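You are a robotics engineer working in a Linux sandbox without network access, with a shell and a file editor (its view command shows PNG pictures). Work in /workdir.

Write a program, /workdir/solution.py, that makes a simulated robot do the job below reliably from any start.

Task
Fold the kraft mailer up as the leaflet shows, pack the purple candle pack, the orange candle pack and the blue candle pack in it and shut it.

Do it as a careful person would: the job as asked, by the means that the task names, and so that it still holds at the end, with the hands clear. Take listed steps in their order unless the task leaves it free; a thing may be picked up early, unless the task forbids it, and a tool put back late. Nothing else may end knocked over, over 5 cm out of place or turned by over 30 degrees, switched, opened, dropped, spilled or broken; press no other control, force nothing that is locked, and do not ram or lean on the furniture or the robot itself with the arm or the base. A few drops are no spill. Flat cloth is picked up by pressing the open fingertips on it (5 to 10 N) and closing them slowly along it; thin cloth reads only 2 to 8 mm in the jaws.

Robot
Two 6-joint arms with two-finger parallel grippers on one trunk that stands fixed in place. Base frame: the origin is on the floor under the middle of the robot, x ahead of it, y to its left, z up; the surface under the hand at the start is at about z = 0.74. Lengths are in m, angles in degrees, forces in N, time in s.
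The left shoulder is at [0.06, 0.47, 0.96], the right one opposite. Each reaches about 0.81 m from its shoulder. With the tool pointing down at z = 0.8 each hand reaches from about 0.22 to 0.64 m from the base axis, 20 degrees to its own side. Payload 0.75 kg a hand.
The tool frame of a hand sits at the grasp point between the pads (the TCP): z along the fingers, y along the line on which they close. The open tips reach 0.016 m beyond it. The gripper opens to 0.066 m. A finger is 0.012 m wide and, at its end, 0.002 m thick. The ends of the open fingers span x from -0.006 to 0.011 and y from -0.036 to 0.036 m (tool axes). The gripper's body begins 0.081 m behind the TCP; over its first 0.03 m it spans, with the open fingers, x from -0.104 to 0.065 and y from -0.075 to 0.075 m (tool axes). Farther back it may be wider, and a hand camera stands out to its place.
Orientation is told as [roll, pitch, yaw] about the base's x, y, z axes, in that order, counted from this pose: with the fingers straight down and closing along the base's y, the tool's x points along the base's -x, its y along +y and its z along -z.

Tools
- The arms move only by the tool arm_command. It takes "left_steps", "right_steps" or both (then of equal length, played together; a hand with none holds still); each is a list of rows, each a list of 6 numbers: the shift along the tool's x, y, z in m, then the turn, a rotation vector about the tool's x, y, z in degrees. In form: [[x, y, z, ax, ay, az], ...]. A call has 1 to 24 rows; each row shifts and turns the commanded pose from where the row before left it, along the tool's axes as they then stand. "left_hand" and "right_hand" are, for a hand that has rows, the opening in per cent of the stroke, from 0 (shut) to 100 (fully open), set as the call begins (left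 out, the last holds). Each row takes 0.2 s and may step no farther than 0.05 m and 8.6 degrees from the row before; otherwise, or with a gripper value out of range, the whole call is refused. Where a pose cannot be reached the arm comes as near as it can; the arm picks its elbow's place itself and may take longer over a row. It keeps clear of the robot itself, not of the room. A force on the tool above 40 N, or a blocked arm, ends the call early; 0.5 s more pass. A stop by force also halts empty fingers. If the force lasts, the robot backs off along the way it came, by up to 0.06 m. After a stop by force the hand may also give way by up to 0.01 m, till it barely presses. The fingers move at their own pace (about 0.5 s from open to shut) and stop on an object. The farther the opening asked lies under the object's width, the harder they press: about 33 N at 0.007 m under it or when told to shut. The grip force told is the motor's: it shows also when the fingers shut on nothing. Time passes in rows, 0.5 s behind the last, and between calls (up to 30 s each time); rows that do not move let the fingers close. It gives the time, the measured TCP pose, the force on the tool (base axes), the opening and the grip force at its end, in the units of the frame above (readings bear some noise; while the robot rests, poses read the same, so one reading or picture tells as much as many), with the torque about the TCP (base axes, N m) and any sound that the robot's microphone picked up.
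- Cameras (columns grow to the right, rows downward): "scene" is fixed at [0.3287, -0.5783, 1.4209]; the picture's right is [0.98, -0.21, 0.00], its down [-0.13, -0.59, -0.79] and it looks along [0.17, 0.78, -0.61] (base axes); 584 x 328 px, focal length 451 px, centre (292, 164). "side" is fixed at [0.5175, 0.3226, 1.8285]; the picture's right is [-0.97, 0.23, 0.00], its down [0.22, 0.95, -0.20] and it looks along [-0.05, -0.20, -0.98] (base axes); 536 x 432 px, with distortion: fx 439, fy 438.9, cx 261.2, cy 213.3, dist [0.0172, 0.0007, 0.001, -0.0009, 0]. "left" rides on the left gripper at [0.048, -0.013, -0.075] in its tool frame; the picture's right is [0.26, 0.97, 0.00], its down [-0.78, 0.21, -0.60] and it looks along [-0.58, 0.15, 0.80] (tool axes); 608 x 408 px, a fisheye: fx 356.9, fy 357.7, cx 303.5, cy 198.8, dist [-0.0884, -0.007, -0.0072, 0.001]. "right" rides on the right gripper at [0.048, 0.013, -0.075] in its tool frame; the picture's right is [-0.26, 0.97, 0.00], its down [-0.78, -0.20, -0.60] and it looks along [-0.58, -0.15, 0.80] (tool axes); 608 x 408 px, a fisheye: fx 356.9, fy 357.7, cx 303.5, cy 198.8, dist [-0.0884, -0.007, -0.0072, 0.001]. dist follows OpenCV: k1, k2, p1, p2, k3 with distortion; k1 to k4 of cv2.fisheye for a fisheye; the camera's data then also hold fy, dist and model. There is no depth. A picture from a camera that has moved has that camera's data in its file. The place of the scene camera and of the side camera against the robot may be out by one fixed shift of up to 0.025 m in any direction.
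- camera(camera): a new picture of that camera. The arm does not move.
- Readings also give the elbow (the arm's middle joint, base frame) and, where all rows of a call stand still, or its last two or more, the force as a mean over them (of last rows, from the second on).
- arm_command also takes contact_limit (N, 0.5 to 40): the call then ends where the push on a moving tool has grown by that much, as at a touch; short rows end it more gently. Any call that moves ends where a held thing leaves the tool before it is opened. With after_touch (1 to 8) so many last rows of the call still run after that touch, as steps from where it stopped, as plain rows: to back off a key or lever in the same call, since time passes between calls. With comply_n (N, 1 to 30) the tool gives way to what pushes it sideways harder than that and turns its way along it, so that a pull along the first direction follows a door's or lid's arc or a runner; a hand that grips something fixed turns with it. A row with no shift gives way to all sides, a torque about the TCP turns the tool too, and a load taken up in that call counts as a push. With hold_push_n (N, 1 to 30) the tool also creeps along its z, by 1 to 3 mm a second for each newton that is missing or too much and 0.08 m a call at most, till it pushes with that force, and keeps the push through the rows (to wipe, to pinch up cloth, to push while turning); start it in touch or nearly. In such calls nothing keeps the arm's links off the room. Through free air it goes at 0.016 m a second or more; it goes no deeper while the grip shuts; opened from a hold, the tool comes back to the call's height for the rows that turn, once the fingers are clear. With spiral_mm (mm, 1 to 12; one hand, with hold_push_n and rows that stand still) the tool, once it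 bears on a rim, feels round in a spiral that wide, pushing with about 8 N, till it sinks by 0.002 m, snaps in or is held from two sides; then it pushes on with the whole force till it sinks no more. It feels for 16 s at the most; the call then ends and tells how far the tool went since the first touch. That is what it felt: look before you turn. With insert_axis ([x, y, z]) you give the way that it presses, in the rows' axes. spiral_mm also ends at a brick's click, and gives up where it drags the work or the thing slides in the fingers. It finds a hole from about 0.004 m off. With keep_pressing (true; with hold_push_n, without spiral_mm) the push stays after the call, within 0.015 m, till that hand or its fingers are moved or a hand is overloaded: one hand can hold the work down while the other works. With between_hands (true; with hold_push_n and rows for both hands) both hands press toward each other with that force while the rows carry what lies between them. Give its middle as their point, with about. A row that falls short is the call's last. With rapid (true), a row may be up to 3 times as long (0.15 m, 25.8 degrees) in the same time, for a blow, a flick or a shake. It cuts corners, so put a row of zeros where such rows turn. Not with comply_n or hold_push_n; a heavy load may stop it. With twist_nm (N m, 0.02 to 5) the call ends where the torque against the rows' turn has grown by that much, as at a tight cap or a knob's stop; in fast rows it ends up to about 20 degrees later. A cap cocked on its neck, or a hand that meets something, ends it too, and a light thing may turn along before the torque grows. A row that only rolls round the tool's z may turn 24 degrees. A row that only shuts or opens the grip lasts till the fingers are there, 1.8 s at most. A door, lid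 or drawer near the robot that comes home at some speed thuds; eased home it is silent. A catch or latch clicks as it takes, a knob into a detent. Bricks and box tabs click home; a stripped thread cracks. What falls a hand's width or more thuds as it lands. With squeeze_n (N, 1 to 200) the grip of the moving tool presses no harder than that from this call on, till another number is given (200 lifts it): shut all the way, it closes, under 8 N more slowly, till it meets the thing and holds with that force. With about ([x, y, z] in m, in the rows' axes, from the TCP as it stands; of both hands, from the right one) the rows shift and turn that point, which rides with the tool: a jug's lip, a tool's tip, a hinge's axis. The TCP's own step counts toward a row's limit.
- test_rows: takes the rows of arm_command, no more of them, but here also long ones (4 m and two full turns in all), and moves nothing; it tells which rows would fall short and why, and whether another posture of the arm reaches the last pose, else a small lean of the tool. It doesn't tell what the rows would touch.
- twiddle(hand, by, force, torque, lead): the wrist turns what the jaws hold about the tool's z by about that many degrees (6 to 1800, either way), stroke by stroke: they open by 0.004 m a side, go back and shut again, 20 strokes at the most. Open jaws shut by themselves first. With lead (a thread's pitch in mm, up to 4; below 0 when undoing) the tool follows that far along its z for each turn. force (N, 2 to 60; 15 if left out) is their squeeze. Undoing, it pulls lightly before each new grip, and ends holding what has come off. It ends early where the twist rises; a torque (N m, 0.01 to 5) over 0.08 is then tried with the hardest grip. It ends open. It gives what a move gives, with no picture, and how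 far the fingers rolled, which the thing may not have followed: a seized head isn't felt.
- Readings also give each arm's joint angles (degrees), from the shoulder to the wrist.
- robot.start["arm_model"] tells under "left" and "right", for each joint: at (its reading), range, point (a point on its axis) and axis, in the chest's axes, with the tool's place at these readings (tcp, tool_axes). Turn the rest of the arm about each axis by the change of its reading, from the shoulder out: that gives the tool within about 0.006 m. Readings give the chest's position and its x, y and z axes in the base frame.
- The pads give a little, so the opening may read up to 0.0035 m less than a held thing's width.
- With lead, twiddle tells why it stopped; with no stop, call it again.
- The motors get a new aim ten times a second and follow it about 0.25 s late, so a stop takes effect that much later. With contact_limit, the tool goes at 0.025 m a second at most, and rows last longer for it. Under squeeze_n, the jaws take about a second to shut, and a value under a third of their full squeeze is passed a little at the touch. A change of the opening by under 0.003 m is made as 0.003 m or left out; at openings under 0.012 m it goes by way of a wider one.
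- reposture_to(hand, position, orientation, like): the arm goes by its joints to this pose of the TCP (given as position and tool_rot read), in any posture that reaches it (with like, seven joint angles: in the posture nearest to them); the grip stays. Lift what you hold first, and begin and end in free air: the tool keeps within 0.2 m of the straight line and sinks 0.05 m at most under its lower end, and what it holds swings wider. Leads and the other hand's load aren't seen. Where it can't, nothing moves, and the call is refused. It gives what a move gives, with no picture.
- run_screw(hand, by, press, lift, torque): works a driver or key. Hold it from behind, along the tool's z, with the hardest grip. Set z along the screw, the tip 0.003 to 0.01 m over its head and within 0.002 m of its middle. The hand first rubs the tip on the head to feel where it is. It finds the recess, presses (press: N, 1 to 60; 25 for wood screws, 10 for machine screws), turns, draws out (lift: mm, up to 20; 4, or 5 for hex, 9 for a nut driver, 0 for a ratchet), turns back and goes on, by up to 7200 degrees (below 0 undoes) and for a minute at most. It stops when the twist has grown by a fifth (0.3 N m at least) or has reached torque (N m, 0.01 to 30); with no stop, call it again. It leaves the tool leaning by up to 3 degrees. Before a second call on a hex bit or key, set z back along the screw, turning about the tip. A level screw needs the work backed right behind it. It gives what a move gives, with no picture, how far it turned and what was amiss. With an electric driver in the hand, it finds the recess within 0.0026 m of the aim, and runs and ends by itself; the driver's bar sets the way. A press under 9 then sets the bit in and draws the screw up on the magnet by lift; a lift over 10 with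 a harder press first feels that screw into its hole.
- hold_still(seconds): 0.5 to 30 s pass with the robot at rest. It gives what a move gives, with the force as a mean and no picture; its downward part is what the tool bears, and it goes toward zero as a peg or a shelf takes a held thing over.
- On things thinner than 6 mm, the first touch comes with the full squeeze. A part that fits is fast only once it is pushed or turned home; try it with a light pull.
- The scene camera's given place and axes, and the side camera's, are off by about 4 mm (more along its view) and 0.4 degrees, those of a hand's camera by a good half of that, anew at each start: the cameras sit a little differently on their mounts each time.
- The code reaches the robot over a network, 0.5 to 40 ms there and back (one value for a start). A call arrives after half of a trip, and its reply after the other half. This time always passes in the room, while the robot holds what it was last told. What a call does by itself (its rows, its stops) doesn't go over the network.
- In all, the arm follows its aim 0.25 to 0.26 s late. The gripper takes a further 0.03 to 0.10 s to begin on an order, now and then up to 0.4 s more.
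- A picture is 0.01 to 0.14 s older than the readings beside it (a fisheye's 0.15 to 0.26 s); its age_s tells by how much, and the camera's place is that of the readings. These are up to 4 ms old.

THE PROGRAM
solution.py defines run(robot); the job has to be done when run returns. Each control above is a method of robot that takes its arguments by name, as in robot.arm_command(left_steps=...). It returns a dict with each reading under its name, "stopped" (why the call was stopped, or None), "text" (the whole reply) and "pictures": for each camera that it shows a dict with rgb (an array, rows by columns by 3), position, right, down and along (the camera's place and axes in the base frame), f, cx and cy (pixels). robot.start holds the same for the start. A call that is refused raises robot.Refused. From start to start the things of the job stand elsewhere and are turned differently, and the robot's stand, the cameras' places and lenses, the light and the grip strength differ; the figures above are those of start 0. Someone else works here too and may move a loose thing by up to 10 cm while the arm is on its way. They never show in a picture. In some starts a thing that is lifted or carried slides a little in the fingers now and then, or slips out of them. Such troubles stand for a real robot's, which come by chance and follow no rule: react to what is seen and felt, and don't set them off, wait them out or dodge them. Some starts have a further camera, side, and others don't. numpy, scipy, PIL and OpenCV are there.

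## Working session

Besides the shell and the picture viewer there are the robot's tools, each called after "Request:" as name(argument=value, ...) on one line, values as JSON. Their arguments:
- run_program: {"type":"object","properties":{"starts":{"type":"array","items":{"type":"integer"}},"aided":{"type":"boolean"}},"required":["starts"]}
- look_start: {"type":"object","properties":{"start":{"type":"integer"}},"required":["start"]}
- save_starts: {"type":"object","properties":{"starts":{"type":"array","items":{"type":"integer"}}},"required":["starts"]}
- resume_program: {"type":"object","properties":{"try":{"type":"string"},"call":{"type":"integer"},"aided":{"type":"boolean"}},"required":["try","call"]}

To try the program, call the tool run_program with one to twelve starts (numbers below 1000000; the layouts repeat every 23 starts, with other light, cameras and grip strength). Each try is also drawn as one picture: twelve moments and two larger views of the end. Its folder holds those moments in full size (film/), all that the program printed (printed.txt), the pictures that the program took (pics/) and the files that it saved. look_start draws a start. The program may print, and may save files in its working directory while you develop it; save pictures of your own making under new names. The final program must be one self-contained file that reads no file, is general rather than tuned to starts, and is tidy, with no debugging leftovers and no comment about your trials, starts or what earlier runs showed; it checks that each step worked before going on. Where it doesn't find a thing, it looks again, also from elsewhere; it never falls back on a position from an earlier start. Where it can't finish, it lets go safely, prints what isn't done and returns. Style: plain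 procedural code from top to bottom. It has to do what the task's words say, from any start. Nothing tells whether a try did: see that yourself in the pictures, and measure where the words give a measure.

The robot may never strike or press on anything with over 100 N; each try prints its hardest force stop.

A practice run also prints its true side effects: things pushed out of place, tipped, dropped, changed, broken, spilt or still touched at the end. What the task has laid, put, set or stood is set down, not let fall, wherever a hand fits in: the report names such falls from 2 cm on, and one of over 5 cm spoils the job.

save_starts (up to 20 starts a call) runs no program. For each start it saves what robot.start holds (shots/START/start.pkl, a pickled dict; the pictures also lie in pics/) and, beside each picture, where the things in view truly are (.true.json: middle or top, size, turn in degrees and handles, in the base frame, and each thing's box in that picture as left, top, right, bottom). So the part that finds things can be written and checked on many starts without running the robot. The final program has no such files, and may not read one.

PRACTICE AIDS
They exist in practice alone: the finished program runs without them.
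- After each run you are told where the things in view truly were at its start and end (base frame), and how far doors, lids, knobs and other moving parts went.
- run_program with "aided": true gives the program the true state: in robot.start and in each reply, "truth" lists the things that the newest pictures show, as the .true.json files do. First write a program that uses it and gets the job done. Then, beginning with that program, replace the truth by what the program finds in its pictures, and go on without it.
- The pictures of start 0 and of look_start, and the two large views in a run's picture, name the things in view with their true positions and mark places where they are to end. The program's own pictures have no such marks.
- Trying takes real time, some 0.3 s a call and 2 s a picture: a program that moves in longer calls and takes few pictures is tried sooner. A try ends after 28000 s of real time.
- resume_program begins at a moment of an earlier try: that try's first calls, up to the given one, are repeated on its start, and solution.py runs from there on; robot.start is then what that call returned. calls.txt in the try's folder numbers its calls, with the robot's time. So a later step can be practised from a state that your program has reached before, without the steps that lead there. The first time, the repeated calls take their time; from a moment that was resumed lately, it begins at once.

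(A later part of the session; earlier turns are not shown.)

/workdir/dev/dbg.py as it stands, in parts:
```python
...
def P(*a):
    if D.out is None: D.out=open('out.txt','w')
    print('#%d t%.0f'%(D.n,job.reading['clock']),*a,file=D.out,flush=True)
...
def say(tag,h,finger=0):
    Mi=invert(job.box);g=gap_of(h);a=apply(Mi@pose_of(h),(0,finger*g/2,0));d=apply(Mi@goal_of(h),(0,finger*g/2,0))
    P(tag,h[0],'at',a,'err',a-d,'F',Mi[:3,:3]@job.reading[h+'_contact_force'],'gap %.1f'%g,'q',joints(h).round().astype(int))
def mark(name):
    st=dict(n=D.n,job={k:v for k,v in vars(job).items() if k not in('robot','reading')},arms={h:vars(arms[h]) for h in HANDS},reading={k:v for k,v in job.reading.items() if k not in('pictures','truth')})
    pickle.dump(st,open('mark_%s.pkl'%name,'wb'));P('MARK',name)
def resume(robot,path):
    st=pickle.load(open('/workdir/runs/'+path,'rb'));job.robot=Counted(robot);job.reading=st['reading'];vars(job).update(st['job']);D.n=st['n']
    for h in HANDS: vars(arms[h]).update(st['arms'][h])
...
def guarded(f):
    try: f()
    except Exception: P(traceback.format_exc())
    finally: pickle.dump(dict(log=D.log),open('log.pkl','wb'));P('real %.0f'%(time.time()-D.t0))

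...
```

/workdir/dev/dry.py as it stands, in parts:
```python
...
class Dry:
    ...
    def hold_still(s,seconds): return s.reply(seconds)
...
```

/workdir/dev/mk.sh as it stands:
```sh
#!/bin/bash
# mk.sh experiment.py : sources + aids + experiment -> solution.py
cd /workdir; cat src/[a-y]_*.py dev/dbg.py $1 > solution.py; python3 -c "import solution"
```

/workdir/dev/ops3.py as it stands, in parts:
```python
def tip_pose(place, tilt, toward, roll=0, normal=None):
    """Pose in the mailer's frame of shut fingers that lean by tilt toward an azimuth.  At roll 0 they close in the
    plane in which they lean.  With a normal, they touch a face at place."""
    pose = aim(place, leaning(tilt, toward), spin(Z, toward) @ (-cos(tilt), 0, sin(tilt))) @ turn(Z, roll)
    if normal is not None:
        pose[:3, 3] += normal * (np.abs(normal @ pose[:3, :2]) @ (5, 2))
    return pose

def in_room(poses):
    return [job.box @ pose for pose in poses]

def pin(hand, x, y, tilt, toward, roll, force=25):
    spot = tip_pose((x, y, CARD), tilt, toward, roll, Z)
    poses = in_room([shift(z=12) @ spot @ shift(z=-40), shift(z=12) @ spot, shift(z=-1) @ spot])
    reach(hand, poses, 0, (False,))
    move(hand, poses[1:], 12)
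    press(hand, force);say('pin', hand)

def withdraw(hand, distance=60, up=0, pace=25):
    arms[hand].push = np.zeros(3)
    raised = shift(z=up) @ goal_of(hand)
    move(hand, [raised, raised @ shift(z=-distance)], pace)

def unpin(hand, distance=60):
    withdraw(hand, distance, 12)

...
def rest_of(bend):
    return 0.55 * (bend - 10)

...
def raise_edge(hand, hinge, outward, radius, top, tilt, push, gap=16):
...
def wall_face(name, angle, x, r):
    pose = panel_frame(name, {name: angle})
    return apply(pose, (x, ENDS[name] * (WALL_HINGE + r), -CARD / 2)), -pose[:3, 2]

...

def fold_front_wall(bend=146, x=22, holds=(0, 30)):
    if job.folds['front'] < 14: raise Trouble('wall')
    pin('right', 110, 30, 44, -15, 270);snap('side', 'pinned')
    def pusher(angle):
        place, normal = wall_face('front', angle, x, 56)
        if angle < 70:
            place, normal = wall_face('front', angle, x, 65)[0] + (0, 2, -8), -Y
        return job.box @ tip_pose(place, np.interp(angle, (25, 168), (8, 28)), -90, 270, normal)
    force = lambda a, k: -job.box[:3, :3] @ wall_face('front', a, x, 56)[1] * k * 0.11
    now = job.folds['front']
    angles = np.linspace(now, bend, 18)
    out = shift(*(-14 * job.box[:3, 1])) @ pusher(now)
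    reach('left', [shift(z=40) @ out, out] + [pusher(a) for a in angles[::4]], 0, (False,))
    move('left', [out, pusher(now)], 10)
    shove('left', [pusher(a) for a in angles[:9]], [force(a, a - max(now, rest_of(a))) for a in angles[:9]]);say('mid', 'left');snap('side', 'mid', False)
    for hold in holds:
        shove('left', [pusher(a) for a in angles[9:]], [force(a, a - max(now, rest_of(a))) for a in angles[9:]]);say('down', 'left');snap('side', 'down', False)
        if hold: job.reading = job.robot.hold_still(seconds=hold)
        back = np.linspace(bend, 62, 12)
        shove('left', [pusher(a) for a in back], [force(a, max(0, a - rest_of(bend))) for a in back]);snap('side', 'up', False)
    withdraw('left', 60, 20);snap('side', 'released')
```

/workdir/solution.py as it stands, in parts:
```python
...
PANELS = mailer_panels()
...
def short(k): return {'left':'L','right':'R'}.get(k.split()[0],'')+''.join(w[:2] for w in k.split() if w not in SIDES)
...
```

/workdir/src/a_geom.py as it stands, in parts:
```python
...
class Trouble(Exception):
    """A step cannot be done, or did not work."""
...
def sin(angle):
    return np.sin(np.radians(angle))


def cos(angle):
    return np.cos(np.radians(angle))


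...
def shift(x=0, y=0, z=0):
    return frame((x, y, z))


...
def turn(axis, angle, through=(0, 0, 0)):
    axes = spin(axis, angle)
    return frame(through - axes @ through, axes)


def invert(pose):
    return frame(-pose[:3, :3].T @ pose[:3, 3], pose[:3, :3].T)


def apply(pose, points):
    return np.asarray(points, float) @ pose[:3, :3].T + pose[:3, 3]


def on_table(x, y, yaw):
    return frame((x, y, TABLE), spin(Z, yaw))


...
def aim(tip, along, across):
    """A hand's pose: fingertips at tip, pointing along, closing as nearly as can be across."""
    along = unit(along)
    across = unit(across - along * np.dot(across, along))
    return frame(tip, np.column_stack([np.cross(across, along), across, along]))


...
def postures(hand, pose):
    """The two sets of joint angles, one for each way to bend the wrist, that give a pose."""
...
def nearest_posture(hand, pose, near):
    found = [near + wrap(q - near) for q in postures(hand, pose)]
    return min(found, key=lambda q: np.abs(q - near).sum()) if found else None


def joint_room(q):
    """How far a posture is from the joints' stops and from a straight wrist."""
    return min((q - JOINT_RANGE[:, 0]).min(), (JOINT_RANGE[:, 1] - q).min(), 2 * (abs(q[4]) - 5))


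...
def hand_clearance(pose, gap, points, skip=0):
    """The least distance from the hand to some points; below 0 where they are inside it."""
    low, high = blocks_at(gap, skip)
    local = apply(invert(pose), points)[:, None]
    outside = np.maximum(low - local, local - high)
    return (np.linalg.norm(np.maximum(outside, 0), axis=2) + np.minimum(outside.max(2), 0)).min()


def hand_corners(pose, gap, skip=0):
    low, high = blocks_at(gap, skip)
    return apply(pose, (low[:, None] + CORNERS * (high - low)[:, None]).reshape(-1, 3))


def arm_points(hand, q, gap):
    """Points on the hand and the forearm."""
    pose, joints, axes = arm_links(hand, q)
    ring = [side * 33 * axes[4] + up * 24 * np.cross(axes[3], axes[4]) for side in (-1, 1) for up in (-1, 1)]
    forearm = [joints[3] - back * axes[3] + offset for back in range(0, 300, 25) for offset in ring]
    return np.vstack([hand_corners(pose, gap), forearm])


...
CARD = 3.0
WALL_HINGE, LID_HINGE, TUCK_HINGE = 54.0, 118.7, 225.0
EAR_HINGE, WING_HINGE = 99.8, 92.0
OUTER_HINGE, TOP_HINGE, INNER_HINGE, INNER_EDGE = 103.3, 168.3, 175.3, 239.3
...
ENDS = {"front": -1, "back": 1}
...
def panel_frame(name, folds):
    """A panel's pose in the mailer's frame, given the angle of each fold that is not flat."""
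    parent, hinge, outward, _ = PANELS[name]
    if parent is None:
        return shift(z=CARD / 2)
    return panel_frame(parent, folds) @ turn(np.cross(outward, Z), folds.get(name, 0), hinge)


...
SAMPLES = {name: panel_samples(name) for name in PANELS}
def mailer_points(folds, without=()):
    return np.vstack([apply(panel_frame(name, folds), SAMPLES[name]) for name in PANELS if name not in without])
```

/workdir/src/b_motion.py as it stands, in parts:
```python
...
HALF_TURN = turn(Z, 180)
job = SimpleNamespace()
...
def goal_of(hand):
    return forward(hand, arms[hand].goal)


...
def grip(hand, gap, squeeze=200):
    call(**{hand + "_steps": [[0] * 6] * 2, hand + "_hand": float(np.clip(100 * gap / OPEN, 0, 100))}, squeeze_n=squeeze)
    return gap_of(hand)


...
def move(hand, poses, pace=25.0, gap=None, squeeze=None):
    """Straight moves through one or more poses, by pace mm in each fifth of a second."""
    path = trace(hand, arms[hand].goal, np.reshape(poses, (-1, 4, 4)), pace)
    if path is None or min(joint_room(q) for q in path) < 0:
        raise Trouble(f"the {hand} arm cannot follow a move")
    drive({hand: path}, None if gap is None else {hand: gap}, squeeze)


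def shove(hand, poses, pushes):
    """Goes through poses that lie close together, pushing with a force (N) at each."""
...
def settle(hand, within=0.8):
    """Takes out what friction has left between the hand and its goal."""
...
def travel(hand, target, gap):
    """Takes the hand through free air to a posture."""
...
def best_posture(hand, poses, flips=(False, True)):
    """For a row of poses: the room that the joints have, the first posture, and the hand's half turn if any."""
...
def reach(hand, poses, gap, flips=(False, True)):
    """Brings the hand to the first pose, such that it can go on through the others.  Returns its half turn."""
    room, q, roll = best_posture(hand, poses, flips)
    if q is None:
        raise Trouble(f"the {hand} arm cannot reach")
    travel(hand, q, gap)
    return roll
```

```bash
cd /workdir && cat dev/e6.py dev/e7.py; cut -c1-170 runs/031_start3/out.txt; cat dev/s4.py
```

```text
def run(robot):
    resume(robot,'026_start3/mark_a.pkl');guarded(go)
def scoop_pose(edge,outward,r,z,tilt,gap):
    along=-sin(tilt)*outward-cos(tilt)*Z;up=-cos(tilt)*outward+sin(tilt)*Z
    return job.box@aim(np.array(edge)+r*outward+z*Z+up*gap/2,along,up)
def go():
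    h='left'
    pin('right',60,0,-20,42,22)
    edge=(-INNER_EDGE,0,0);o=-X
    for tilt,f,depth in((45,8,10),(45,15,10),(30,8,8),(52,8,12)):
        S=lambda r,z:scoop_pose(edge,o,r,z,tilt,20)
        roll=reach(h,[S(8,30),S(8,0),S(-10,0),S(-15,25)],20);fb=-1 if roll[1,1]>0 else 1
        move(h,S(8,1)@roll,10);press(h,f);say('down %d %d'%(tilt,f),h,fb)
        for r in (-2,-depth):
            move(h,S(r,1)@roll,4);say('in',h,fb)
        snap(h,'in',False)
        arms[h].push*=0;move(h,[S(-depth+2,4)@roll,S(-depth,20)@roll],5);say('up',h,fb);snap(h,'up',False)
        move(h,[S(15,20)@roll,S(15,40)@roll]);snap('scene')

def run(robot):
    resume(robot,'026_start3/mark_a.pkl');guarded(go)
def go():
    h='left'
    pin('right',85,-15,-30,44,26)
    for tilt,push,deep in((55,14,10),(55,8,4),(30,9,4),(10,9,4)):
        P('----',tilt,push,deep)
        raise_edge(h,(-172,0,0),-X,INNER_EDGE-172,40,tilt,push,looks=(10,),deep=deep)
        if job.folds.get('left inner',0)>1:
            p=[job.box@aim((-215,0,z),-Z,X) for z in(70,2)];r=reach(h,p,0);move(h,p[1]@r);unpin(h);snap(h)
#45 t61 pin r at [ 81.2 -16.4   6.9] err [-3.8 -1.4  4.9] F [ 6.1 -7.9 27.5] gap 0.0 q [ 61  66  48  26  25 -36]
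#45 t61 ---- 55 14 10
#51 t69 down l at [-246.1   -2.    -0.2] err [ 0.2 -2.   0.7] F [ 1.1 -3.9  7. ] gap 29.7 q [ 44  35 135 -57  60  80]
#52 t71 in l at [-235.2    1.    -0.3] err [-5.6  1.   1.1] F [-22.4   4.1   0.2] gap 31.0 q [ 42  34 137 -60  59  80]
#53 t71 [0] in left ([0.373, 0.261, 0.741], -74.0, 0) {}
#54 t73 arc 10 l at [-233.9   -0.8   12.8] err [ 0.2 -0.8  2.2] F [-11.8   3.8  -5.6] gap 30.7 q [ 42  32 137 -58  61  78]
#55 t73 [1] arc 10 left ([0.374, 0.261, 0.741], -74.0, 0) {'Lin': 5, 'Lto': 5}
#56 t75 arc 40 l at [-221.5   -1.    40.4] err [-1.2 -1.   0.2] F [-11.7   3.6  -0.7] gap 30.4 q [ 39  25 139 -58  62  73]
#57 t75 [2] arc 40 left ([0.374, 0.261, 0.741], -74.0, 0) {'Lin': 23, 'Lto': 14}
#60 t77 [3] off left ([0.374, 0.261, 0.741], -74.0, 0) {'Lin': 6}
#64 t82 [4]  left ([0.374, 0.261, 0.741], -74.0, 0) {'Lin': 6}
#64 t82 ---- 55 8 4
#71 t91 down l at [-246.3   -1.1   -0.4] err [-0.2 -1.1  0.4] F [ 2.1 -3.7  8.6] gap 29.4 q [ 44  35 134 -57  60  79]
#72 t93 in l at [-226.9   -5.4    0.7] err [ 8.4 -5.4  1.7] F [-3.7  2.5 -0.5] gap 30.0 q [ 40  35 136 -59  60  79]
#73 t93 [5] in left ([0.374, 0.261, 0.741], -74.0, 0) {'Lin': 6, 'Lou': 1}
#74 t95 arc 10 l at [-220.5   -3.9   11.9] err [ 5.5 -3.9  2.3] F [-1.8  2.9 -7.8] gap 30.0 q [ 39  32 137 -60  60  78]
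#75 t95 [6] arc 10 left ([0.374, 0.261, 0.741], -74.0, 0) {'Lin': 8, 'Lto': 2, 'Lou': 4}
#76 t96 arc 40 l at [-211.7   -3.7   35.5] err [ 2.3 -3.7  0.3] F [-2.3  3.7 -7.5] gap 30.0 q [ 37  26 139 -60  62  74]
#77 t96 [7] arc 40 left ([0.374, 0.261, 0.741], -74.0, 0) {'Lin': 13, 'Lto': 6, 'Lou': 11}
#80 t99 [8] off left ([0.374, 0.261, 0.741], -74.0, 0) {'Lin': 7}
#84 t104 [9]  left ([0.374, 0.261, 0.741], -74.0, 0) {'Lin': 6}
#84 t104 ---- 30 9 4
#93 t114 down l at [-247.9    1.    -1.3] err [-1.7  1.  -0.3] F [1.  2.4 5.1] gap 29.7 q [ 29  20 142 -53  37  61]
#94 t115 in l at [-230.9   -6.6   -1. ] err [ 4.9 -6.6  0.3] F [-10.1   5.3  -2.1] gap 31.0 q [ 25  20 143 -55  37  60]
#95 t115 [10] in left ([0.374, 0.261, 0.741], -74.0, 0) {'Lin': 7}
#96 t117 arc 10 l at [-224.2   -4.6   11.8] err [ 5.3 -4.6  1.6] F [-2.7  3.6 -7.1] gap 30.0 q [ 24  17 143 -54  39  57]
#97 t117 [11] arc 10 left ([0.374, 0.261, 0.741], -74.0, 0) {'Lin': 10, 'Lto': 3, 'Lou': 4}
#98 t119 arc 40 l at [-213.5   -4.6   37.5] err [ 3.4 -4.6  0. ] F [-3.4  5.1 -5.9] gap 30.4 q [ 21  11 144 -50  41  48]
#99 t119 [12] arc 40 left ([0.374, 0.261, 0.741], -74.0, 0) {'Lin': 16, 'Lto': 9, 'Lou': 12}
#102 t122 [13] off left ([0.373, 0.261, 0.741], -74.0, 0) {'Lin': 6}
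#106 t126 [14]  left ([0.373, 0.261, 0.741], -74.0, 0) {'Lin': 6}
#106 t126 ---- 10 9 4
#115 t135 down l at [-246.7   -1.5   -1.9] err [-0.4 -1.5 -0.9] F [-1.4 -2.7  5.5] gap 30.0 q [ 12  15 143 -26  23  20]
#116 t137 in l at [-234.4   -3.2   -1.9] err [ 1.7 -3.2 -0.7] F [-13.    0.4   5.6] gap 31.7 q [  9  15 143 -27  23  17]
#117 t137 [15] in left ([0.373, 0.262, 0.741], -74.0, 0) {'Lin': 4, 'Lto': -1}
#118 t139 arc 10 l at [-232.7   -2.2   11.7] err [ 0.5 -2.2  1.1] F [-7.7 -1.4 -5.4] gap 31.0 q [  9  12 143 -23  26  13]
#119 t139 [16] arc 10 left ([0.374, 0.261, 0.741], -74.0, 0) {'Lin': 12, 'Lto': 4}
#120 t140 arc 40 l at [-219.6   -2.3   38.9] err [-0.1 -2.3 -0.6] F [-5.5 -0.6 -4.7] gap 30.7 q [  6   6 143 -19  31   6]
#121 t140 [17] arc 40 left ([0.374, 0.261, 0.741], -74.0, 0) {'Lin': 26, 'Lto': 15, 'Lou': 1}
#124 t143 [18] off left ([0.374, 0.261, 0.741], -74.0, 0) {'Lin': 8}
#128 t146 [19]  left ([0.374, 0.262, 0.741], -74.0, 0) {'Lin': 6}
#128 t146 real 186
from ev import *
B=on_table(384,244,-95)
E='left front ear'
for G in(60,68,76):
  g=aim((-132,-88,0),(sin(G),cos(G),0),Z)
  for f in(0,1):
    F=FLIP if f else np.eye(4)
    at=panel_frame(E,{E:26})@g;at=turn(Y,44-26,at[:3,3])@at@F
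    print(G,f,'approach',card_ev([(at,24,{'back':87,E:26},(E,))]),round(hand_corners(at,24)[:,2].min()),np.round(arm_ev('left',B,[at@shift(z=-40),at],24)[1:3]))
    for th,e in((0,55),(25,55),(50,55),(70,50),(90,40),(110,25)):
        fo={'front':th,E:e,'back':87};p=panel_frame(E,fo)@g@F;c=card_ev([(p,3,fo,(E,))])
        print('    ',th,e,round(c[0]),c[1],round(c[2]),np.round(arm_ev('left',B,[at,p],3)[1:3]),end=';')
    print()
```

```bash
cd /workdir && python3 - <<'E'
s=open('dev/ops3.py').read()
a=s.index("def fold_front_wall")
s=s[:a]
open('dev/ops3.py','w').write(s)
E
cat > dev/ops4.py <<'E'

def clearance(pose, gap, folds, touched):
    """How far a hand, given in the mailer's frame, stays from the table and the card.  Its fingertips may touch some panels."""
    room = min(hand_clearance(pose, gap, mailer_points(folds, touched)), hand_corners(pose, gap, 40)[:, 2].min() + 4)
    for name in touched:
        room = min(room, hand_clearance(pose, gap, apply(panel_frame(name, folds), SAMPLES[name]), 30) + 6)
    return room

def choose(hand, options, stages):
    """Takes the option whose stages (pose, opening, folds, touched panels) leave most room, and goes to the first stage."""
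    best = (0, None, None)
    for option in options:
        plan = stages(option)
        room = min(12, *(clearance(*stage) for stage in plan))
        if room > best[0]:
            play, q, _ = best_posture(hand, in_room(stage[0] for stage in plan), (False,))
            P('  option', option, 'card %.0f arm %.0f' % (room, play))
            if q is not None and min(room, play) > best[0]:
                best = (min(room, play), option, q, plan[0][1])
    if best[1] is None:
        raise Trouble(f"the {hand} hand finds no room to work")
    travel(hand, best[2], best[3])
    return best[1]

def fold_front_wall(bend=146, x=22, holds=(0, 30)):
    pin('right', 110, 30, 44, -15, 270)
    def pusher(angle):
        place, normal = wall_face('front', angle, x, 56)
        if angle < 70:
            place, normal = wall_face('front', angle, x, 65)[0] + (0, 5, -9), -Y
        return job.box @ tip_pose(place, np.interp(angle, (25, 146), (14, 26)), -90, 270, normal)
    def force(angle, strain):
        return job.box[:3, :3] @ (-wall_face('front', angle, x, 56)[1] * strain * 0.11 + Y * np.interp(angle, (50, 80), (4, 0)))
    now = job.folds['front']
    angles = np.linspace(now, bend, 18)
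    out = shift(*(-16 * job.box[:3, 1])) @ pusher(now)
    reach('left', [shift(z=40) @ out, out] + [pusher(a) for a in angles[::4]], 0, (False,))
    move('left', [out, pusher(now)], 10);say('at', 'left');snap('side', 'at', False)
    shove('left', [pusher(a) for a in angles[:9]], [force(a, a - max(now, rest_of(a))) for a in angles[:9]]);say('mid', 'left');snap('side', 'mid')
    if job.folds['front'] < 50: raise Trouble('wall')
    for hold in holds:
        shove('left', [pusher(a) for a in angles[9:]], [force(a, a - max(now, rest_of(a))) for a in angles[9:]]);say('down', 'left');snap('side', 'down', False)
        if hold: job.reading = job.robot.hold_still(seconds=hold)
        back = np.linspace(bend, 71, 10)
        shove('left', [pusher(a) for a in back] + [shift(*(-12 * job.box[:3, 1])) @ pusher(71)], [force(a, max(0, a - rest_of(bend))) for a in back] + [0 * Z]);snap('side', 'up', False)
    withdraw('left', 60, 20);snap('side', 'released')

def fold_ear(end, bend=152):
    name, e = f'left {end} ear', ENDS[end]
    now = job.folds.get(name, 0)
    def sweeper(angle, option):
        face = panel_frame(name, {**job.folds, name: angle})
        return tip_pose(apply(face, (-EAR_HINGE - 38, e * (WALL_HINGE + 15), -CARD / 2)), *option, -face[:3, 2])
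    def stages(option):
        start = sweeper(now - 16, option)
        return [(start @ shift(z=-45), 0, job.folds, ()), (start, 0, job.folds, (name,))] + [
            (sweeper(a, option), 0, {**job.folds, name: a}, (name,)) for a in np.linspace(now, bend, 6)]
    option = choose('left', [(tilt, 180 + e * off, roll) for tilt in (44, 36) for off in (0, -12, 12) for roll in (270, 90 + 90 * e, 90 - 90 * e)], stages)
    move('left', job.box @ sweeper(now - 16, option), 15)
    force = lambda a, strain: job.box[:3, :3] @ panel_frame(name, {**job.folds, name: a})[:3, 2] * strain * 0.045
    angles = np.linspace(now, bend, 14)
    shove('left', in_room(sweeper(a, option) for a in angles), [force(a, a - max(now, rest_of(a))) for a in angles]);say('ear', 'left');snap('left', 'ear', False)
    angles = np.linspace(bend, rest_of(bend) - 22, 8)
    shove('left', in_room(sweeper(a, option) for a in angles), [force(a, max(0, a - rest_of(bend))) for a in angles])
    withdraw('left', 50);snap('left', 'ear free')
    if getattr(D,'dry',0): job.folds[name]=78

CHAIN = ('left outer', 'left top', 'left inner')

def chain_pose(a, b, c, r, tilt, gap):
    face = panel_frame('left inner', dict(zip(CHAIN, (a, b, c))))
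    along, up = np.array([sin(tilt), 0, -cos(tilt)]), np.array([cos(tilt), 0, sin(tilt)])
    return aim(apply(face, (-INNER_HINGE - r, 0, -CARD)) - up * gap / 2, along, up)

def straddle_pose(tilt, gap, z=29):
    along, up = np.array([sin(tilt), 0, -cos(tilt)]), np.array([cos(tilt), 0, sin(tilt)])
    return aim(np.array([-OUTER_HINGE - CARD / 2, 0, z]) + up * gap / 2, along, up)

def roll_side():
    flat = lambda x, z: aim((x, 0, z), (sin(48), 0, -cos(48)), (cos(48), 0, sin(48)))
    first = [flat(-252, 30), flat(-252, 3), flat(-228, 3)]
    carry = [(0, [(10, 4, 8, 52, 48), (22, 9, 11, 51, 48), (35, 13, 14, 50, 48)]), (22, [(47, 18, 18, 48, 48)]), (44, [(60, 24, 22, 45, 48)]),
             (62, [(70, 29, 27, 42, 48), (80, 36, 34, 40, 47), (86, 43, 41, 38, 46)])]
    later = [(60, [(45, 27)]), (45, [(32, 29), (16, 30), (0, 30)]), (30, [(0, 28)]), (16, [(0, 25)])]
    every = first + [chain_pose(*k, g) for g, ks in carry for k in ks] + [straddle_pose(t, g, z) for g, ks in later for t, z in ks]
    roll = reach('left', in_room(every), 0, (False,))
    P('camera toward', (invert(job.box) @ goal_of('left'))[:3, 0])
    move('left', job.box @ first[1], 10);settle('left');say('low', 'left')
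    move('left', job.box @ first[2], 8);say('under', 'left');snap('left', 'under', False)
    for g, ks in carry:
        move('left', in_room(chain_pose(*k, g) for k in ks), 12, g);say('carry %s' % (ks[-1][:3],), 'left', 1);snap('left', 'carry', False)
    mark('carried')
    for g, ks in later:
        move('left', in_room(straddle_pose(t, g, z) for t, z in ks), 12, g);say('straddle %s' % (ks[-1],), 'left', -1);snap('side', 'straddle', False)
    mark('straddled')
    move('left', job.box @ straddle_pose(0, 9, 25), 12, 0);say('shut', 'left', -1);snap('left', 'shut', False);snap('side', 'shut', False)
    grip('left', 24);snap('left', 'opened', False);snap('side', 'opened', False)
E
cat > dev/e9.py <<'E'

def run(robot):
    resume(robot,'036_start3/mark_front.pkl');guarded(go)
def go():
    dry=getattr(D,'dry',0)
    if dry:
        global snap
        old=snap
        def snap(c,tag='',use=True):
            if tag=='mid': job.folds['front']=77
            return old(c,tag,use)
    fold_front_wall();unpin('right');mark('walls')
    pin('right',85,0,44,-15,270)
    fold_ear('back');fold_ear('front');snap('side');mark('ears')
    raise_edge('left',(-172,0,0),-X,INNER_EDGE-172,52,48,11,0);snap('left','raised');mark('raised')
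    roll_side()
E
dev/mk.sh "dev/ops3.py dev/ops4.py dev/e9.py" && python3 dev/dry.py | cut -c1-150 | grep -v '\[\] {}'
```

```text
#115 t159 pin r at [110.   30.    5.5] err [ 0. -0. -0.] F [-1.4 -0.7 -0.1] gap 0.0 q [ 57  60  62  24  16 -30]
#115 t159 Traceback (most recent call last):
  File "/workdir/solution.py", line 638, in guarded
    try: f()
         ~^^
  File "/workdir/solution.py", line 912, in go
    fold_front_wall();unpin('right');mark('walls')
    ~~~~~~~~~~~~~~~^^
  File "/workdir/solution.py", line 840, in fold_front_wall
    reach('left', [shift(z=40) @ out, out] + [pusher(a) for a in angles[::4]], 0, (False,))
    ~~~~~^^^^^^^^^^^^^^^^^^^^^^^^^^^^^^^^^^^^^^^^^^^^^^^^^^^^^^^^^^^^^^^^^^^^^^^^^^^^^^^^^^
  File "/workdir/solution.py", line 579, in reach
    raise Trouble(f"the {hand} arm cannot reach")
solution.Trouble: the left arm cannot reach

#115 t159 real 0
```

```bash
cd /workdir && python3 - <<'E'
s=open('dev/ops4.py').read()
a=s.index("    def pusher(angle):");b=s.index("    move('left', [out, pusher(now)], 10)")
s=s[:a]+'''    def pushing(angle, option):
        place, normal = wall_face('front', angle, x, 56)
        if angle < 70:
            place, normal = wall_face('front', angle, x, 65)[0] + (0, 5, -9), -Y
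        return tip_pose(place, np.interp(angle, (25, 146), option[:2]), option[2], option[3], normal)
    def force(angle, strain):
        return job.box[:3, :3] @ (-wall_face('front', angle, x, 56)[1] * strain * 0.11 + Y * np.interp(angle, (50, 80), (4, 0)))
    now = job.folds['front']
    angles = np.linspace(now, bend, 18)
    def stages(option):
        return [(shift(0, -16, 40) @ pushing(now, option), 0, job.folds, ())] + [
            (pushing(a, option), 0, {**job.folds, 'front': a}, ('front',)) for a in np.linspace(now, bend, 6)]
    option = choose('left', [(t0, t1, az, roll) for t0, t1 in ((14, 20), (8, 14), (8, 24)) for az in (-90, -70) for roll in (270, 0, 180)], stages)
    pusher = lambda angle: job.box @ pushing(angle, option)
    out = shift(*(-16 * job.box[:3, 1])) @ pusher(now)
'''+s[b:]
open('dev/ops4.py','w').write(s)
E
dev/mk.sh "dev/ops3.py dev/ops4.py dev/e9.py" && python3 dev/dry.py | cut -c1-150 | grep -v '\[\] {}'
```

```text
#115 t159 pin r at [110.   30.    5.5] err [ 0. -0. -0.] F [-1.4 -0.7 -0.1] gap 0.0 q [ 57  60  62  24  16 -30]
#115 t159   option (14, 20, -90, 270) card 12 arm -inf
#115 t159   option (14, 20, -90, 0) card 12 arm -inf
#115 t159   option (14, 20, -90, 180) card 12 arm -inf
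#115 t159   option (14, 20, -70, 270) card 12 arm -inf
#115 t159   option (14, 20, -70, 0) card 12 arm -inf
#115 t159   option (14, 20, -70, 180) card 12 arm -inf
#115 t159   option (8, 14, -90, 270) card 12 arm 7
#115 t159   option (8, 14, -90, 0) card 12 arm -inf
#115 t159   option (8, 14, -90, 180) card 12 arm -inf
#115 t159   option (8, 14, -70, 270) card 12 arm -inf
#115 t159   option (8, 14, -70, 0) card 12 arm -inf
#115 t159   option (8, 14, -70, 180) card 12 arm -inf
#115 t159   option (8, 24, -90, 270) card 12 arm 7
#115 t159   option (8, 24, -90, 0) card 12 arm -inf
#115 t159   option (8, 24, -90, 180) card 12 arm -inf
#115 t159   option (8, 24, -70, 270) card 12 arm 4
#115 t159   option (8, 24, -70, 0) card 12 arm -inf
#115 t159   option (8, 24, -70, 180) card 12 arm -inf
#117 t165 at l at [  22.  -115.1   14.6] err [ 0. -0.  0.] F [ 2.6 -2.3 -5. ] gap 0.0 q [-50  18 131  13  26 -53]
#119 t168 mid l at [ 22.  -70.2  55.5] err [0. 0. 0.] F [ 2.6 -2.3 -5. ] gap 0.0 q [-46  14 125  12  33 -48]
#121 t170 down l at [22.  -9.4 35.5] err [0. 0. 0.] F [ 2.6 -2.3 -5. ] gap 0.0 q [-41  23 116  15  30 -46]
#125 t175 down l at [22.  -9.4 35.5] err [0. 0. 0.] F [ 2.6 -2.3 -5. ] gap 0.0 q [-41  23 116  15  30 -46]
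#132 t211 MARK walls
#137 t218 pin r at [85.   0.   5.5] err [-0.  0.  0.] F [-1.4 -0.7 -0.1] gap 0.0 q [ 61  62  56  13  18 -17]
#137 t218 Traceback (most recent call last):
  File "/workdir/solution.py", line 638, in guarded
    try: f()
         ~^^
  File "/workdir/solution.py", line 918, in go
    fold_ear('back');fold_ear('front');snap('side');mark('ears')
    ~~~~~~~~^^^^^^^^
  File "/workdir/solution.py", line 865, in fold_ear
    option = choose('left', [(tilt, 180 + e * off, roll) for tilt in (44, 36) for off in (0, -12, 12) for roll in (270, 90 + 90 * e, 90 - 90 * e)], st
  File "/workdir/solution.py", line 824, in choose
    raise Trouble(f"the {hand} hand finds no room to work")
solution.Trouble: the left hand finds no room to work

#137 t218 real 5
```

```bash
cd /workdir && cat > dev/s5.py <<'E'
import sys;sys.path.insert(0,'/workdir')
from solution import *
def worst(pose,gap,folds,touched):
    r=[(hand_clearance(pose,gap,apply(panel_frame(n,folds),SAMPLES[n]),30 if n in touched else 0)+(6 if n in touched else 0),short(n)) for n in PANELS]+[(hand_corners(pose,gap,40)[:,2].min()+4,'table')]
    a=min(r);return '%.0f %s'%a
if __name__=='__main__':
  folds={'back':78,'front':77,'left wing':16,'left front ear':30,'left back ear':-4}
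  for end,e in ENDS.items():
    name=f'left {end} ear'
    for opt in((44,180,270),(44,180+12*e,270),(44,180+25*e,270),(30,180+25*e,270),(44,180,0),(44,180,180)):
        out=[]
        for a in(-20,0,30,60,90,120,152):
            f={**folds,name:a};face=panel_frame(name,f)
            p=tip_pose(apply(face,(-EAR_HINGE-38,e*(WALL_HINGE+15),-CARD/2)),*opt,-face[:3,2]);out.append(worst(p,0,f,(name,)))
        print(end,opt,out)
E
python3 dev/s5.py
```

```text
front (44, 180, 270) ['5 Lfrea', '6 Lfrea', '7 Lfrea', '12 Lfrea', '11 Lwi', '9 Lwi', '8 fr']
front (44, 168, 270) ['6 Lfrea', '6 Lfrea', '8 Lfrea', '11 Lfrea', '-3 Lwi', '-5 Lwi', '6 Lwi']
front (44, 155, 270) ['8 Lfrea', '7 Lfrea', '7 Lfrea', '-3 Lwi', '-14 Lwi', '-13 Lwi', '-3 Lwi']
front (30, 155, 270) ['3 Lfrea', '3 Lfrea', '6 Lfrea', '-4 Lwi', '-9 Lwi', '-4 Lwi', '9 Lfrea']
front (44, 180, 0) ['4 Lfrea', '5 Lfrea', '10 Lfrea', '15 Lfrea', '19 Lfrea', '13 Lfrea', '4 fr']
front (44, 180, 180) ['4 Lfrea', '5 Lfrea', '10 Lfrea', '15 Lfrea', '13 Lwi', '-3 Lwi', '-11 Lwi']
back (44, 180, 270) ['1 Lwi', '5 Lwi', '7 Lwi', '12 Lbaea', '9 Lwi', '-6 Lwi', '-15 Lwi']
back (44, 192, 270) ['-0 Lwi', '6 Lbaea', '7 Lbaea', '11 Lbaea', '17 Lbaea', '1 Lwi', '-12 Lwi']
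back (44, 205, 270) ['-0 Lwi', '6 Lbaea', '8 Lbaea', '9 Lbaea', '12 Lfrea', '11 Lwi', '-4 Lwi']
back (30, 205, 270) ['-14 Lwi', '-9 Lwi', '4 Lwi', '5 Lbaea', '6 Lwi', '-9 Lwi', '-15 Lwi']
back (44, 180, 0) ['-3 Lwi', '-0 Lwi', '4 Lwi', '15 Lbaea', '3 Lwi', '-10 Lwi', '-14 Lwi']
back (44, 180, 180) ['-3 Lwi', '-0 Lwi', '-2 Lwi', '12 Lwi', '9 Lwi', '5 Lwi', '-8 Lwi']
```

```bash
cd /workdir && python3 - <<'E'
s=open('dev/ops4.py').read()
s=s.replace("-CARD / 2)), *option, -face[:3, 2])","-CARD / 2)), option[0], np.interp(angle, (40, 150), option[1:3]), option[3], -face[:3, 2])")
s=s.replace("[(tilt, 180 + e * off, roll) for tilt in (44, 36) for off in (0, -12, 12) for roll in (270, 90 + 90 * e, 90 - 90 * e)]","[(tilt, first, last, 270) for tilt in (48, 42) for first in (182, 192) for last in (182, 220, 235)]")
s=s.replace("start = sweeper(now - 16, option)","start = sweeper(now - 13, option)").replace("sweeper(now - 16, option), 15)","sweeper(now - 13, option), 15)")
open('dev/ops4.py','w').write(s)
E
dev/mk.sh "dev/ops3.py dev/ops4.py dev/e9.py" && python3 dev/dry.py | cut -c1-150 | grep -v '\[\] {}' | tail -n +24
```

```text
#132 t211 MARK walls
#137 t218 pin r at [85.   0.   5.5] err [-0.  0.  0.] F [-1.4 -0.7 -0.1] gap 0.0 q [ 61  62  56  13  18 -17]
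#137 t218 Traceback (most recent call last):
  File "/workdir/solution.py", line 638, in guarded
    try: f()
         ~^^
  File "/workdir/solution.py", line 918, in go
    fold_ear('back');fold_ear('front');snap('side');mark('ears')
    ~~~~~~~~^^^^^^^^
  File "/workdir/solution.py", line 865, in fold_ear
    option = choose('left', [(tilt, first, last, 270) for tilt in (48, 42) for first in (182, 192) for last in (182, 220, 235)], stages)
  File "/workdir/solution.py", line 824, in choose
    raise Trouble(f"the {hand} hand finds no room to work")
solution.Trouble: the left hand finds no room to work

#137 t218 real 4
```

```bash
cd /workdir && cat > dev/s6.py <<'E'
from s5 import *
folds={'back':78,'front':77,'left wing':16,'left front ear':30,'left back ear':-4,'lid':1}
name='left back ear';e=1
for opt in((48,182,220,270),(48,192,235,270),(42,192,235,270),(52,192,225,270),(48,172,225,270)):
    out=[]
    for a in(-99,-17,0,30,60,90,120,152):
        f={**folds,name:max(a,-4)};face=panel_frame(name,{**folds,name:max(a,-17)})
        p=tip_pose(apply(face,(-EAR_HINGE-38,e*(WALL_HINGE+15),-CARD/2)),opt[0],np.interp(a,(40,150),opt[1:3]),opt[3],-face[:3,2])
        if a==-99:p=p@shift(z=-45)
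        out.append(worst(p,0,f,(name,) if a>-99 else ()))
    print(opt,out)
E
cd dev; python3 s6.py
```

```text
(48, 182, 220, 270) ['14 Lbaea', '5 Lbaea', '6 Lbaea', '8 Lbaea', '13 Lbaea', '17 Lfrea', '7 Lfrea', '-12 Lfrea']
(48, 192, 235, 270) ['14 Lbaea', '6 Lbaea', '7 Lbaea', '8 Lbaea', '12 Lbaea', '4 Lfrea', '1 Lfrea', '-15 Lfrea']
(42, 192, 235, 270) ['11 Lbaea', '-2 Lwi', '3 Lwi', '7 Lbaea', '9 Lbaea', '7 Lfrea', '4 Lfrea', '-15 Lfrea']
(52, 192, 225, 270) ['16 Lbaea', '7 Lbaea', '8 Lbaea', '10 Lbaea', '14 Lbaea', '8 Lfrea', '-1 Lfrea', '-14 Lfrea']
(48, 172, 225, 270) ['15 Lbaea', '3 Lbaea', '8 Lbaea', '9 Lbaea', '14 Lbaea', '18 Lou', '6 Lfrea', '-15 Lfrea']
```

```bash
cd /workdir && cat > dev/opt.py <<'E'
from s5 import *
rng=np.random.default_rng(0)
def arm_score(hand,box,poses):
    best=-30
    for q in postures(hand,box@poses[0]):
        r=99;ok=True
        for p in poses:
            q2=nearest_posture(hand,box@p,q)
            if q2 is None: ok=False;break
            pts=arm_points(hand,q2,0)
            r=min(r,joint_room(q2),np.maximum(pts[:,0]-190,pts[:,2]-833).min(),abs(q2[4])-8,(75-np.abs(q2-q).max())/2);q=q2
        if ok: best=max(best,r)
    return best
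def search(f,x0,scale,n=600):
    x=np.array(x0,float);b=f(x,-1e9)
    for i in range(n):
        y=x+rng.normal(size=x.shape)*scale*rng.choice([1,.4,.15])*(rng.random(x.shape)<.4);v=f(y,b)
        if v>b: x,b=y,v
    return x.round(),b
def soft(v): v=np.array(v);return -2*np.log(np.exp(-np.minimum(v,30)/2).sum())
class Scene:
    def __init__(s,folds,touched):
        s.a=mailer_points(folds,touched);s.t=np.vstack([apply(panel_frame(n,folds),SAMPLES[n]) for n in touched]) if touched else None
    def room(s,pose,gap=0):
        c=apply(pose,(-15,0,-85));a=s.a[np.linalg.norm(s.a-c,axis=1)<135]
        r=min(hand_clearance(pose,gap,a) if len(a) else 50,hand_corners(pose,gap,40)[:,2].min()+4)
        return r if s.t is None else min(r,hand_clearance(pose,gap,s.t,30)+8)
E
cat > dev/s7.py <<'E'
from opt import *
end=sys.argv[1];e=ENDS[end];name=f'left {end} ear'
V=[{'back':80,'front':72,'left wing':30,'left front ear':32,'left back ear':-4 if e>0 else 85,'lid':4},{'back':70,'front':80,'left wing':12,'left front ear':20,'left back ear':0 if e>0 else 70}]
A=np.linspace(-12 if e>0 else 8,152,8)
S=[[(Scene({**f,name:max(a,f[name])},(name,)),panel_frame(name,{**f,name:a})) for a in A] for f in V]
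boxes=[on_table(398,240,-98),on_table(400,200,-90)]
def poses(x,k): return [tip_pose(apply(F,(-EAR_HINGE-38,e*69,-1.5)),*[np.interp(a,(0,80,152),c) for c in x.T],-F[:3,2]) for a,(s,F) in zip(A,S[k])]
def f(x,b):
    v=[arm_score('left',B,poses(x,0))-2 for B in boxes]
    if soft(v)<b: return -1e9
    for k in range(2): v+=[s.room(p) for p,(s,F) in zip(poses(x,k),S[k])]
    return soft(v)-np.abs(np.diff(x,axis=0)).sum()/150
for x0 in ([[48,185,270],[44,190,270],[25,230,300]],[[48,185,180],[35,190,180],[25,240,230]],[[48,180,270],[44,180,270],[44,180,270]],[[48,185,0],[35,190,0],[25,240,50]]):
    x,b=search(f,x0,np.array([6,14,20]),350);print(end,x.astype(int).tolist(),round(b,1),[round(arm_score('left',B,poses(x,0))) for B in boxes],[round(min(s.room(p) for p,(s,F) in zip(poses(x,k),S[k]))) for k in(0,1)],flush=True)
E
cd dev; (python3 s7.py back & python3 s7.py front; wait)
```

```text
front [[54, 225, 298], [41, 225, 299], [29, 165, 298]] 2.4 [25, 20] [5, 6]
back [[54, 209, 251], [47, 208, 250], [37, 239, 305]] -4.6 [9, 6] [-3, 0]
front [[38, 191, 177], [48, 192, 152], [4, 193, 136]] 2.6 [20, 16] [6, 5]
back [[50, 194, 185], [39, 212, 262], [34, 230, 265]] -2.8 [10, 3] [1, 1]
front [[51, 199, 274], [51, 213, 274], [36, 184, 276]] 2.9 [32, 28] [8, 4]
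back [[55, 207, 273], [43, 198, 277], [50, 204, 264]] 3.4 [30, 32] [5, 8]
front [[48, 186, 2], [52, 186, 2], [44, 182, 93]] 3.3 [25, 25] [8, 5]
back [[50, 180, 2], [57, 181, -16], [36, 245, 69]] -0.9 [7, 5] [3, 8]
```

```bash
cd /workdir && python3 - <<'E'
s=open('dev/ops4.py').read()
s=s.replace("option[0], np.interp(angle, (40, 150), option[1:3]), option[3], -face[:3, 2])","*option, -face[:3, 2])")
s=s.replace("[(tilt, first, last, 270) for tilt in (48, 42) for first in (182, 192) for last in (182, 220, 235)]","[(tilt, toward, roll) for tilt in (52, 46) for toward in (204, 196, 188) for roll in (270, 262)]")
open('dev/ops4.py','w').write(s)
E
dev/mk.sh "dev/ops3.py dev/ops4.py dev/e9.py" && python3 dev/dry.py | cut -c1-150 | grep -v '\[\] {}' | tail -n +24
```

```text
#132 t211 MARK walls
#137 t218 pin r at [85.   0.   5.5] err [-0.  0.  0.] F [-1.4 -0.7 -0.1] gap 0.0 q [ 61  62  56  13  18 -17]
#137 t218   option (52, 204, 262) card 2 arm 14
#137 t218   option (52, 196, 262) card 5 arm 14
#138 t219 reposture left
#142 t228 ear l at [-68.4  35.7  20.8] err [-0. -0. -0.] F [ 2.6 -2.3 -5. ] gap 0.0 q [  0  37 117 103 -53 -41]
#146 t231   option (52, 188, 270) card 2 arm 21
#146 t231   option (46, 188, 270) card 3 arm 33
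#149 t237 ear l at [-68.  -36.7  20.9] err [0. 0. 0.] F [ 2.6 -2.3 -5. ] gap 0.0 q [  0  29 129 110 -50 -29]
#154 t240 MARK ears
#160 t248 down l at [-246.3    0.    -1. ] err [ 0.  0. -0.] F [ 2.6 -2.3 -5. ] gap 0.0 q [  24   46   98  138  -72 -122]
#161 t250 in l at [-234.3    0.    -1. ] err [0. 0. 0.] F [ 2.6 -2.3 -5. ] gap 0.0 q [  22   45  100  137  -71 -122]
#162 t253 arc l at [-210.4   -0.    49.1] err [-0. -0.  0.] F [ 2.6 -2.3 -5. ] gap 0.0 q [  19   36  104  136  -73 -126]
#166 t255 MARK raised
#166 t255 Traceback (most recent call last):
  File "/workdir/solution.py", line 638, in guarded
    try: f()
         ~^^
  File "/workdir/solution.py", line 920, in go
    roll_side()
    ~~~~~~~~~^^
  File "/workdir/solution.py", line 893, in roll_side
    roll = reach('left', in_room(every), 0, (False,))
  File "/workdir/solution.py", line 579, in reach
    raise Trouble(f"the {hand} arm cannot reach")
solution.Trouble: the left arm cannot reach

#166 t255 real 7
```

```bash
cd /workdir && cat > dev/s8.py <<'E'
from opt import *
K=[(0,0,8,56,48,0),(22,9,11,51,48,0),(47,18,18,48,48,22),(70,29,27,42,48,62),(86,43,41,38,46,62)]
base={'back':80,'front':78,'left wing':28,'left front ear':90,'left back ear':90,'lid':3}
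for flip in(0,1):
  for y,lean0,lean1 in((0,0,0),(0,0,-10),(-15,0,0),(-15,0,10),(-18,0,18),(-18,-12,14),(0,-15,-10),(0,15,8)):
    st=[]
    def mod(p,g,k):
        p=p@(HALF_TURN if flip else np.eye(4));p=shift(y=y)@p
        return turn(X,lean0+(lean1-lean0)*k,p[:3,3])@p
    for k in K: st.append((mod(chain_pose(*k),k[-1],0),k[-1],dict(zip(CHAIN,k[:3]))))
    for t,g,z,b,k in((45,60,27,49,0),(32,45,29,60,.3),(16,45,30,65,.65),(0,45,30,68,1),(0,9,25,90,1)): st.append((mod(straddle_pose(t,g,z),g,k),g,dict(zip(CHAIN,(90,b,b)))))
    c=min(Scene({**base,**f},CHAIN+('left front ear','left back ear')).room(p,g) if 0 else hand_clearance(p,g,mailer_points({**base,**f},CHAIN+('left front ear','left back ear','base'))) for p,g,f in st)
    print(flip,y,lean0,lean1,'card %.0f'%c,[round(arm_score('left',on_table(*B),[s[0] for s in st])) for B in((398,240,-98),(398,200,-90),(398,240,-80),(430,200,-105),(380,150,-90),(430,240,-70))])
E
cd dev; python3 s8.py
```

```text
0 0 0 0 card -14 [-5, -5, -5, -5, -5, -5]
0 0 0 -10 card -15 [-3, 0, 1, -3, 1, 3]
0 -15 0 0 card -4 [-5, -5, -5, -5, -5, -5]
0 -15 0 10 card -4 [-12, -16, -19, -9, -18, -21]
0 -18 0 18 card -1 [-27, -30, -30, -17, -30, -30]
0 -18 -12 14 card -11 [-17, -25, -30, -12, -26, -30]
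0 0 -15 -10 card -15 [-3, 0, 1, -3, 1, 3]
0 0 15 8 card -1 [-9, -13, -15, -8, -14, -16]
1 0 0 0 card -20 [24, 22, 19, 19, 20, 15]
1 0 0 -10 card -17 [26, 23, 20, 19, 21, 18]
1 -15 0 0 card -20 [23, 21, 18, 21, 19, 14]
1 -15 0 10 card -12 [17, 15, 12, 21, 16, 9]
1 -18 0 18 card -10 [5, 3, -1, 11, 7, 3]
1 -18 -12 14 card -13 [12, 11, 7, 17, 12, 10]
1 0 -15 -10 card -17 [22, 28, 26, 13, 26, 24]
1 0 15 8 card -18 [16, 12, 6, 21, 6, -5]
```

```bash
cd /workdir && cat > dev/s9.py <<'E'
from opt import *
K=[(0,0,8,56,48,0),(22,9,11,51,48,0),(47,18,18,48,48,22),(70,29,27,42,48,62),(86,43,41,38,46,62)]
base={'back':80,'front':78,'left wing':16,'left front ear':90,'left back ear':90,'lid':2}
N=CHAIN+('left front ear','left back ear','base')
for flip,y,lean0,lean1 in((0,-15,0,0),(0,-25,0,-10),(1,-15,0,10),(1,-25,0,10),(1,-25,10,10),(1,-25,18,14),(1,-30,14,10)):
    st=[]
    def mod(p,g,k):
        p=p@(HALF_TURN if flip else np.eye(4));p=shift(y=y)@p
        return turn(X,lean0+(lean1-lean0)*k,p[:3,3])@p
    for k in K: st.append((mod(chain_pose(*k),k[-1],0),k[-1],dict(zip(CHAIN,k[:3]))))
    for t,g,z,b,k in((45,60,27,49,0),(32,45,29,60,.3),(16,45,30,65,.65),(0,45,30,68,1),(0,9,25,90,1)): st.append((mod(straddle_pose(t,g,z),g,k),g,dict(zip(CHAIN,(90,b,b)))))
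    c=['%.0f%s'%min((hand_clearance(p,g,apply(panel_frame(n,{**base,**f}),SAMPLES[n])),short(n)) for n in PANELS if n not in N) for p,g,f in st]
    print(flip,y,lean0,lean1,*c,[round(arm_score('left',on_table(*B),[s[0] for s in st])) for B in((398,240,-98),(398,200,-90),(430,200,-105),(440,240,-110))])
E
cd dev; python3 s9.py
```

```text
0 -15 0 0 114Lwi 96Lwi 63Lwi 30Lwi 9Lwi 8Lwi 8Lwi 10Lwi 18Lwi 12Lwi [-5, -5, -5, -5]
0 -25 0 -10 119Lwi 102Lwi 72Lwi 35Lwi 18Lwi 18Lwi 13Lwi 9Lwi 11Lwi 6Lwi [-2, 1, -3, -5]
1 -15 0 10 111Lwi 93Lwi 58Lwi 43Lwi 2Lwi -1Lwi -13Lwi -10Lwi 1Lwi -2Lwi [17, 15, 21, 13]
1 -25 0 10 116Lwi 99Lwi 67Lwi 46Lwi 2Lwi -1Lwi -13Lwi -4Lwi 11Lwi 5Lwi [16, 14, 21, 14]
1 -25 10 10 128Lwi 102Lwi 74Lwi 50fr 14Lwi 3Lwi -3Lwi 1Lwi 11Lwi 5Lwi [13, 13, 19, 17]
1 -25 18 14 131fr 105Lwi 76fr 47fr 24Lwi 14Lwi 10Lwi 12Lwi 13fr 11fr [4, 5, 13, 16]
1 -30 14 10 130fr 107Lwi 75fr 46fr 20Lwi 10Lwi 5Lwi 8Lwi 13fr 10Lwi [12, 10, 17, 19]
```

```bash
cd /workdir && python3 - <<'E'
s=open('dev/ops4.py').read()
a=s.index("def chain_pose");b=s.index("def roll_side")
s=s[:a]+'''def side_pose(tip, tilt, gap, finger):
    """The hand leaning outward by tilt, and a little away from the lid, with its inner (1) or outer (-1) fingertip at a place."""
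    along, up = np.array([sin(tilt), 0, -cos(tilt)]), np.array([cos(tilt), 0, sin(tilt)])
    pose = aim(np.array(tip) - finger * up * gap / 2 - 26 * Y, along, -up)
    return turn(X, np.interp(tilt, (0, 45), (12, 16)), pose[:3, 3]) @ pose

def chain_pose(a, b, c, r, tilt, gap):
    face = panel_frame('left inner', dict(zip(CHAIN, (a, b, c))))
    return side_pose(apply(face, (-INNER_HINGE - r, 0, -CARD)), tilt, gap, 1)

def straddle_pose(tilt, gap, z=29):
    return side_pose((-OUTER_HINGE - CARD / 2, 0, z), tilt, gap, -1)

'''+s[b:]
s=s.replace("flat = lambda x, z: aim((x, 0, z), (sin(48), 0, -cos(48)), (cos(48), 0, sin(48)))","flat = lambda x, z: side_pose((x, 0, z + 1), 48, 0, 1)")
s=s.replace("(ks[-1][:3],), 'left', 1)","(ks[-1][:3],), 'left', -1)").replace("(ks[-1],), 'left', -1)","(ks[-1],), 'left', 1)").replace("say('shut', 'left', -1)","say('shut', 'left', 1)")
open('dev/ops4.py','w').write(s)
E
dev/mk.sh "dev/ops3.py dev/ops4.py dev/e9.py" && python3 dev/dry.py | cut -c1-150 | grep -v '\[\] {}' | tail -n +38
```

```text
#167 t256 reposture left
#169 t260 camera toward [-0.  -1.  -0.3]
#170 t261 low l at [-252.  -26.    4.] err [0. 0. 0.] F [ 2.6 -2.3 -5. ] gap 0.0 q [ 30  41 111 -51  65  83]
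#171 t262 under l at [-228.  -26.    4.] err [0. 0. 0.] F [ 2.6 -2.3 -5. ] gap 0.0 q [ 27  39 115 -54  63  84]
#173 t265 carry (35, 13, 14) l at [-187.4  -26.    86.7] err [ 0. -0. -0.] F [ 2.6 -2.3 -5. ] gap 0.0 q [ 21  23 121 -54  66  73]
#175 t266 carry (47, 18, 18) l at [-159.4  -28.3  102.3] err [0. 0. 0.] F [ 2.6 -2.3 -5. ] gap 22.0 q [ 18  21 124 -56  65  72]
#177 t267 carry (60, 24, 22) l at [-127.   -30.5  108.2] err [0. 0. 0.] F [ 2.6 -2.3 -5. ] gap 44.0 q [ 14  20 126 -59  62  72]
#179 t269 carry (86, 43, 41) l at [-66.5 -32.1  80.5] err [0. 0. 0.] F [ 2.6 -2.3 -5. ] gap 62.0 q [  4  23 130 -70  52  77]
#180 t269 MARK carried
#181 t269 straddle (45, 27) l at [-104.8  -20.2   27.8] err [ 0. -0. -0.] F [ 2.6 -2.3 -5. ] gap 60.0 q [  3  24 130 -72  50  79]
#183 t273 straddle (0, 30) l at [-104.8  -26.    30. ] err [-0. -0.  0.] F [ 2.6 -2.3 -5. ] gap 45.0 q [-26  17 129   9  24 -27]
#185 t273 straddle (0, 28) l at [-104.8  -26.    28. ] err [-0. -0. -0.] F [ 2.6 -2.3 -5. ] gap 30.0 q [-25  17 129   9  23 -25]
#187 t274 straddle (0, 25) l at [-104.8  -26.    25. ] err [-0. -0.  0.] F [ 2.6 -2.3 -5. ] gap 16.0 q [-24  17 130   9  22 -24]
#188 t274 MARK straddled
#189 t275 shut l at [-100.3  -26.    25. ] err [ 0. -0.  0.] F [ 2.6 -2.3 -5. ] gap 0.0 q [-23  17 130   8  22 -23]
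#194 t276 real 7
```

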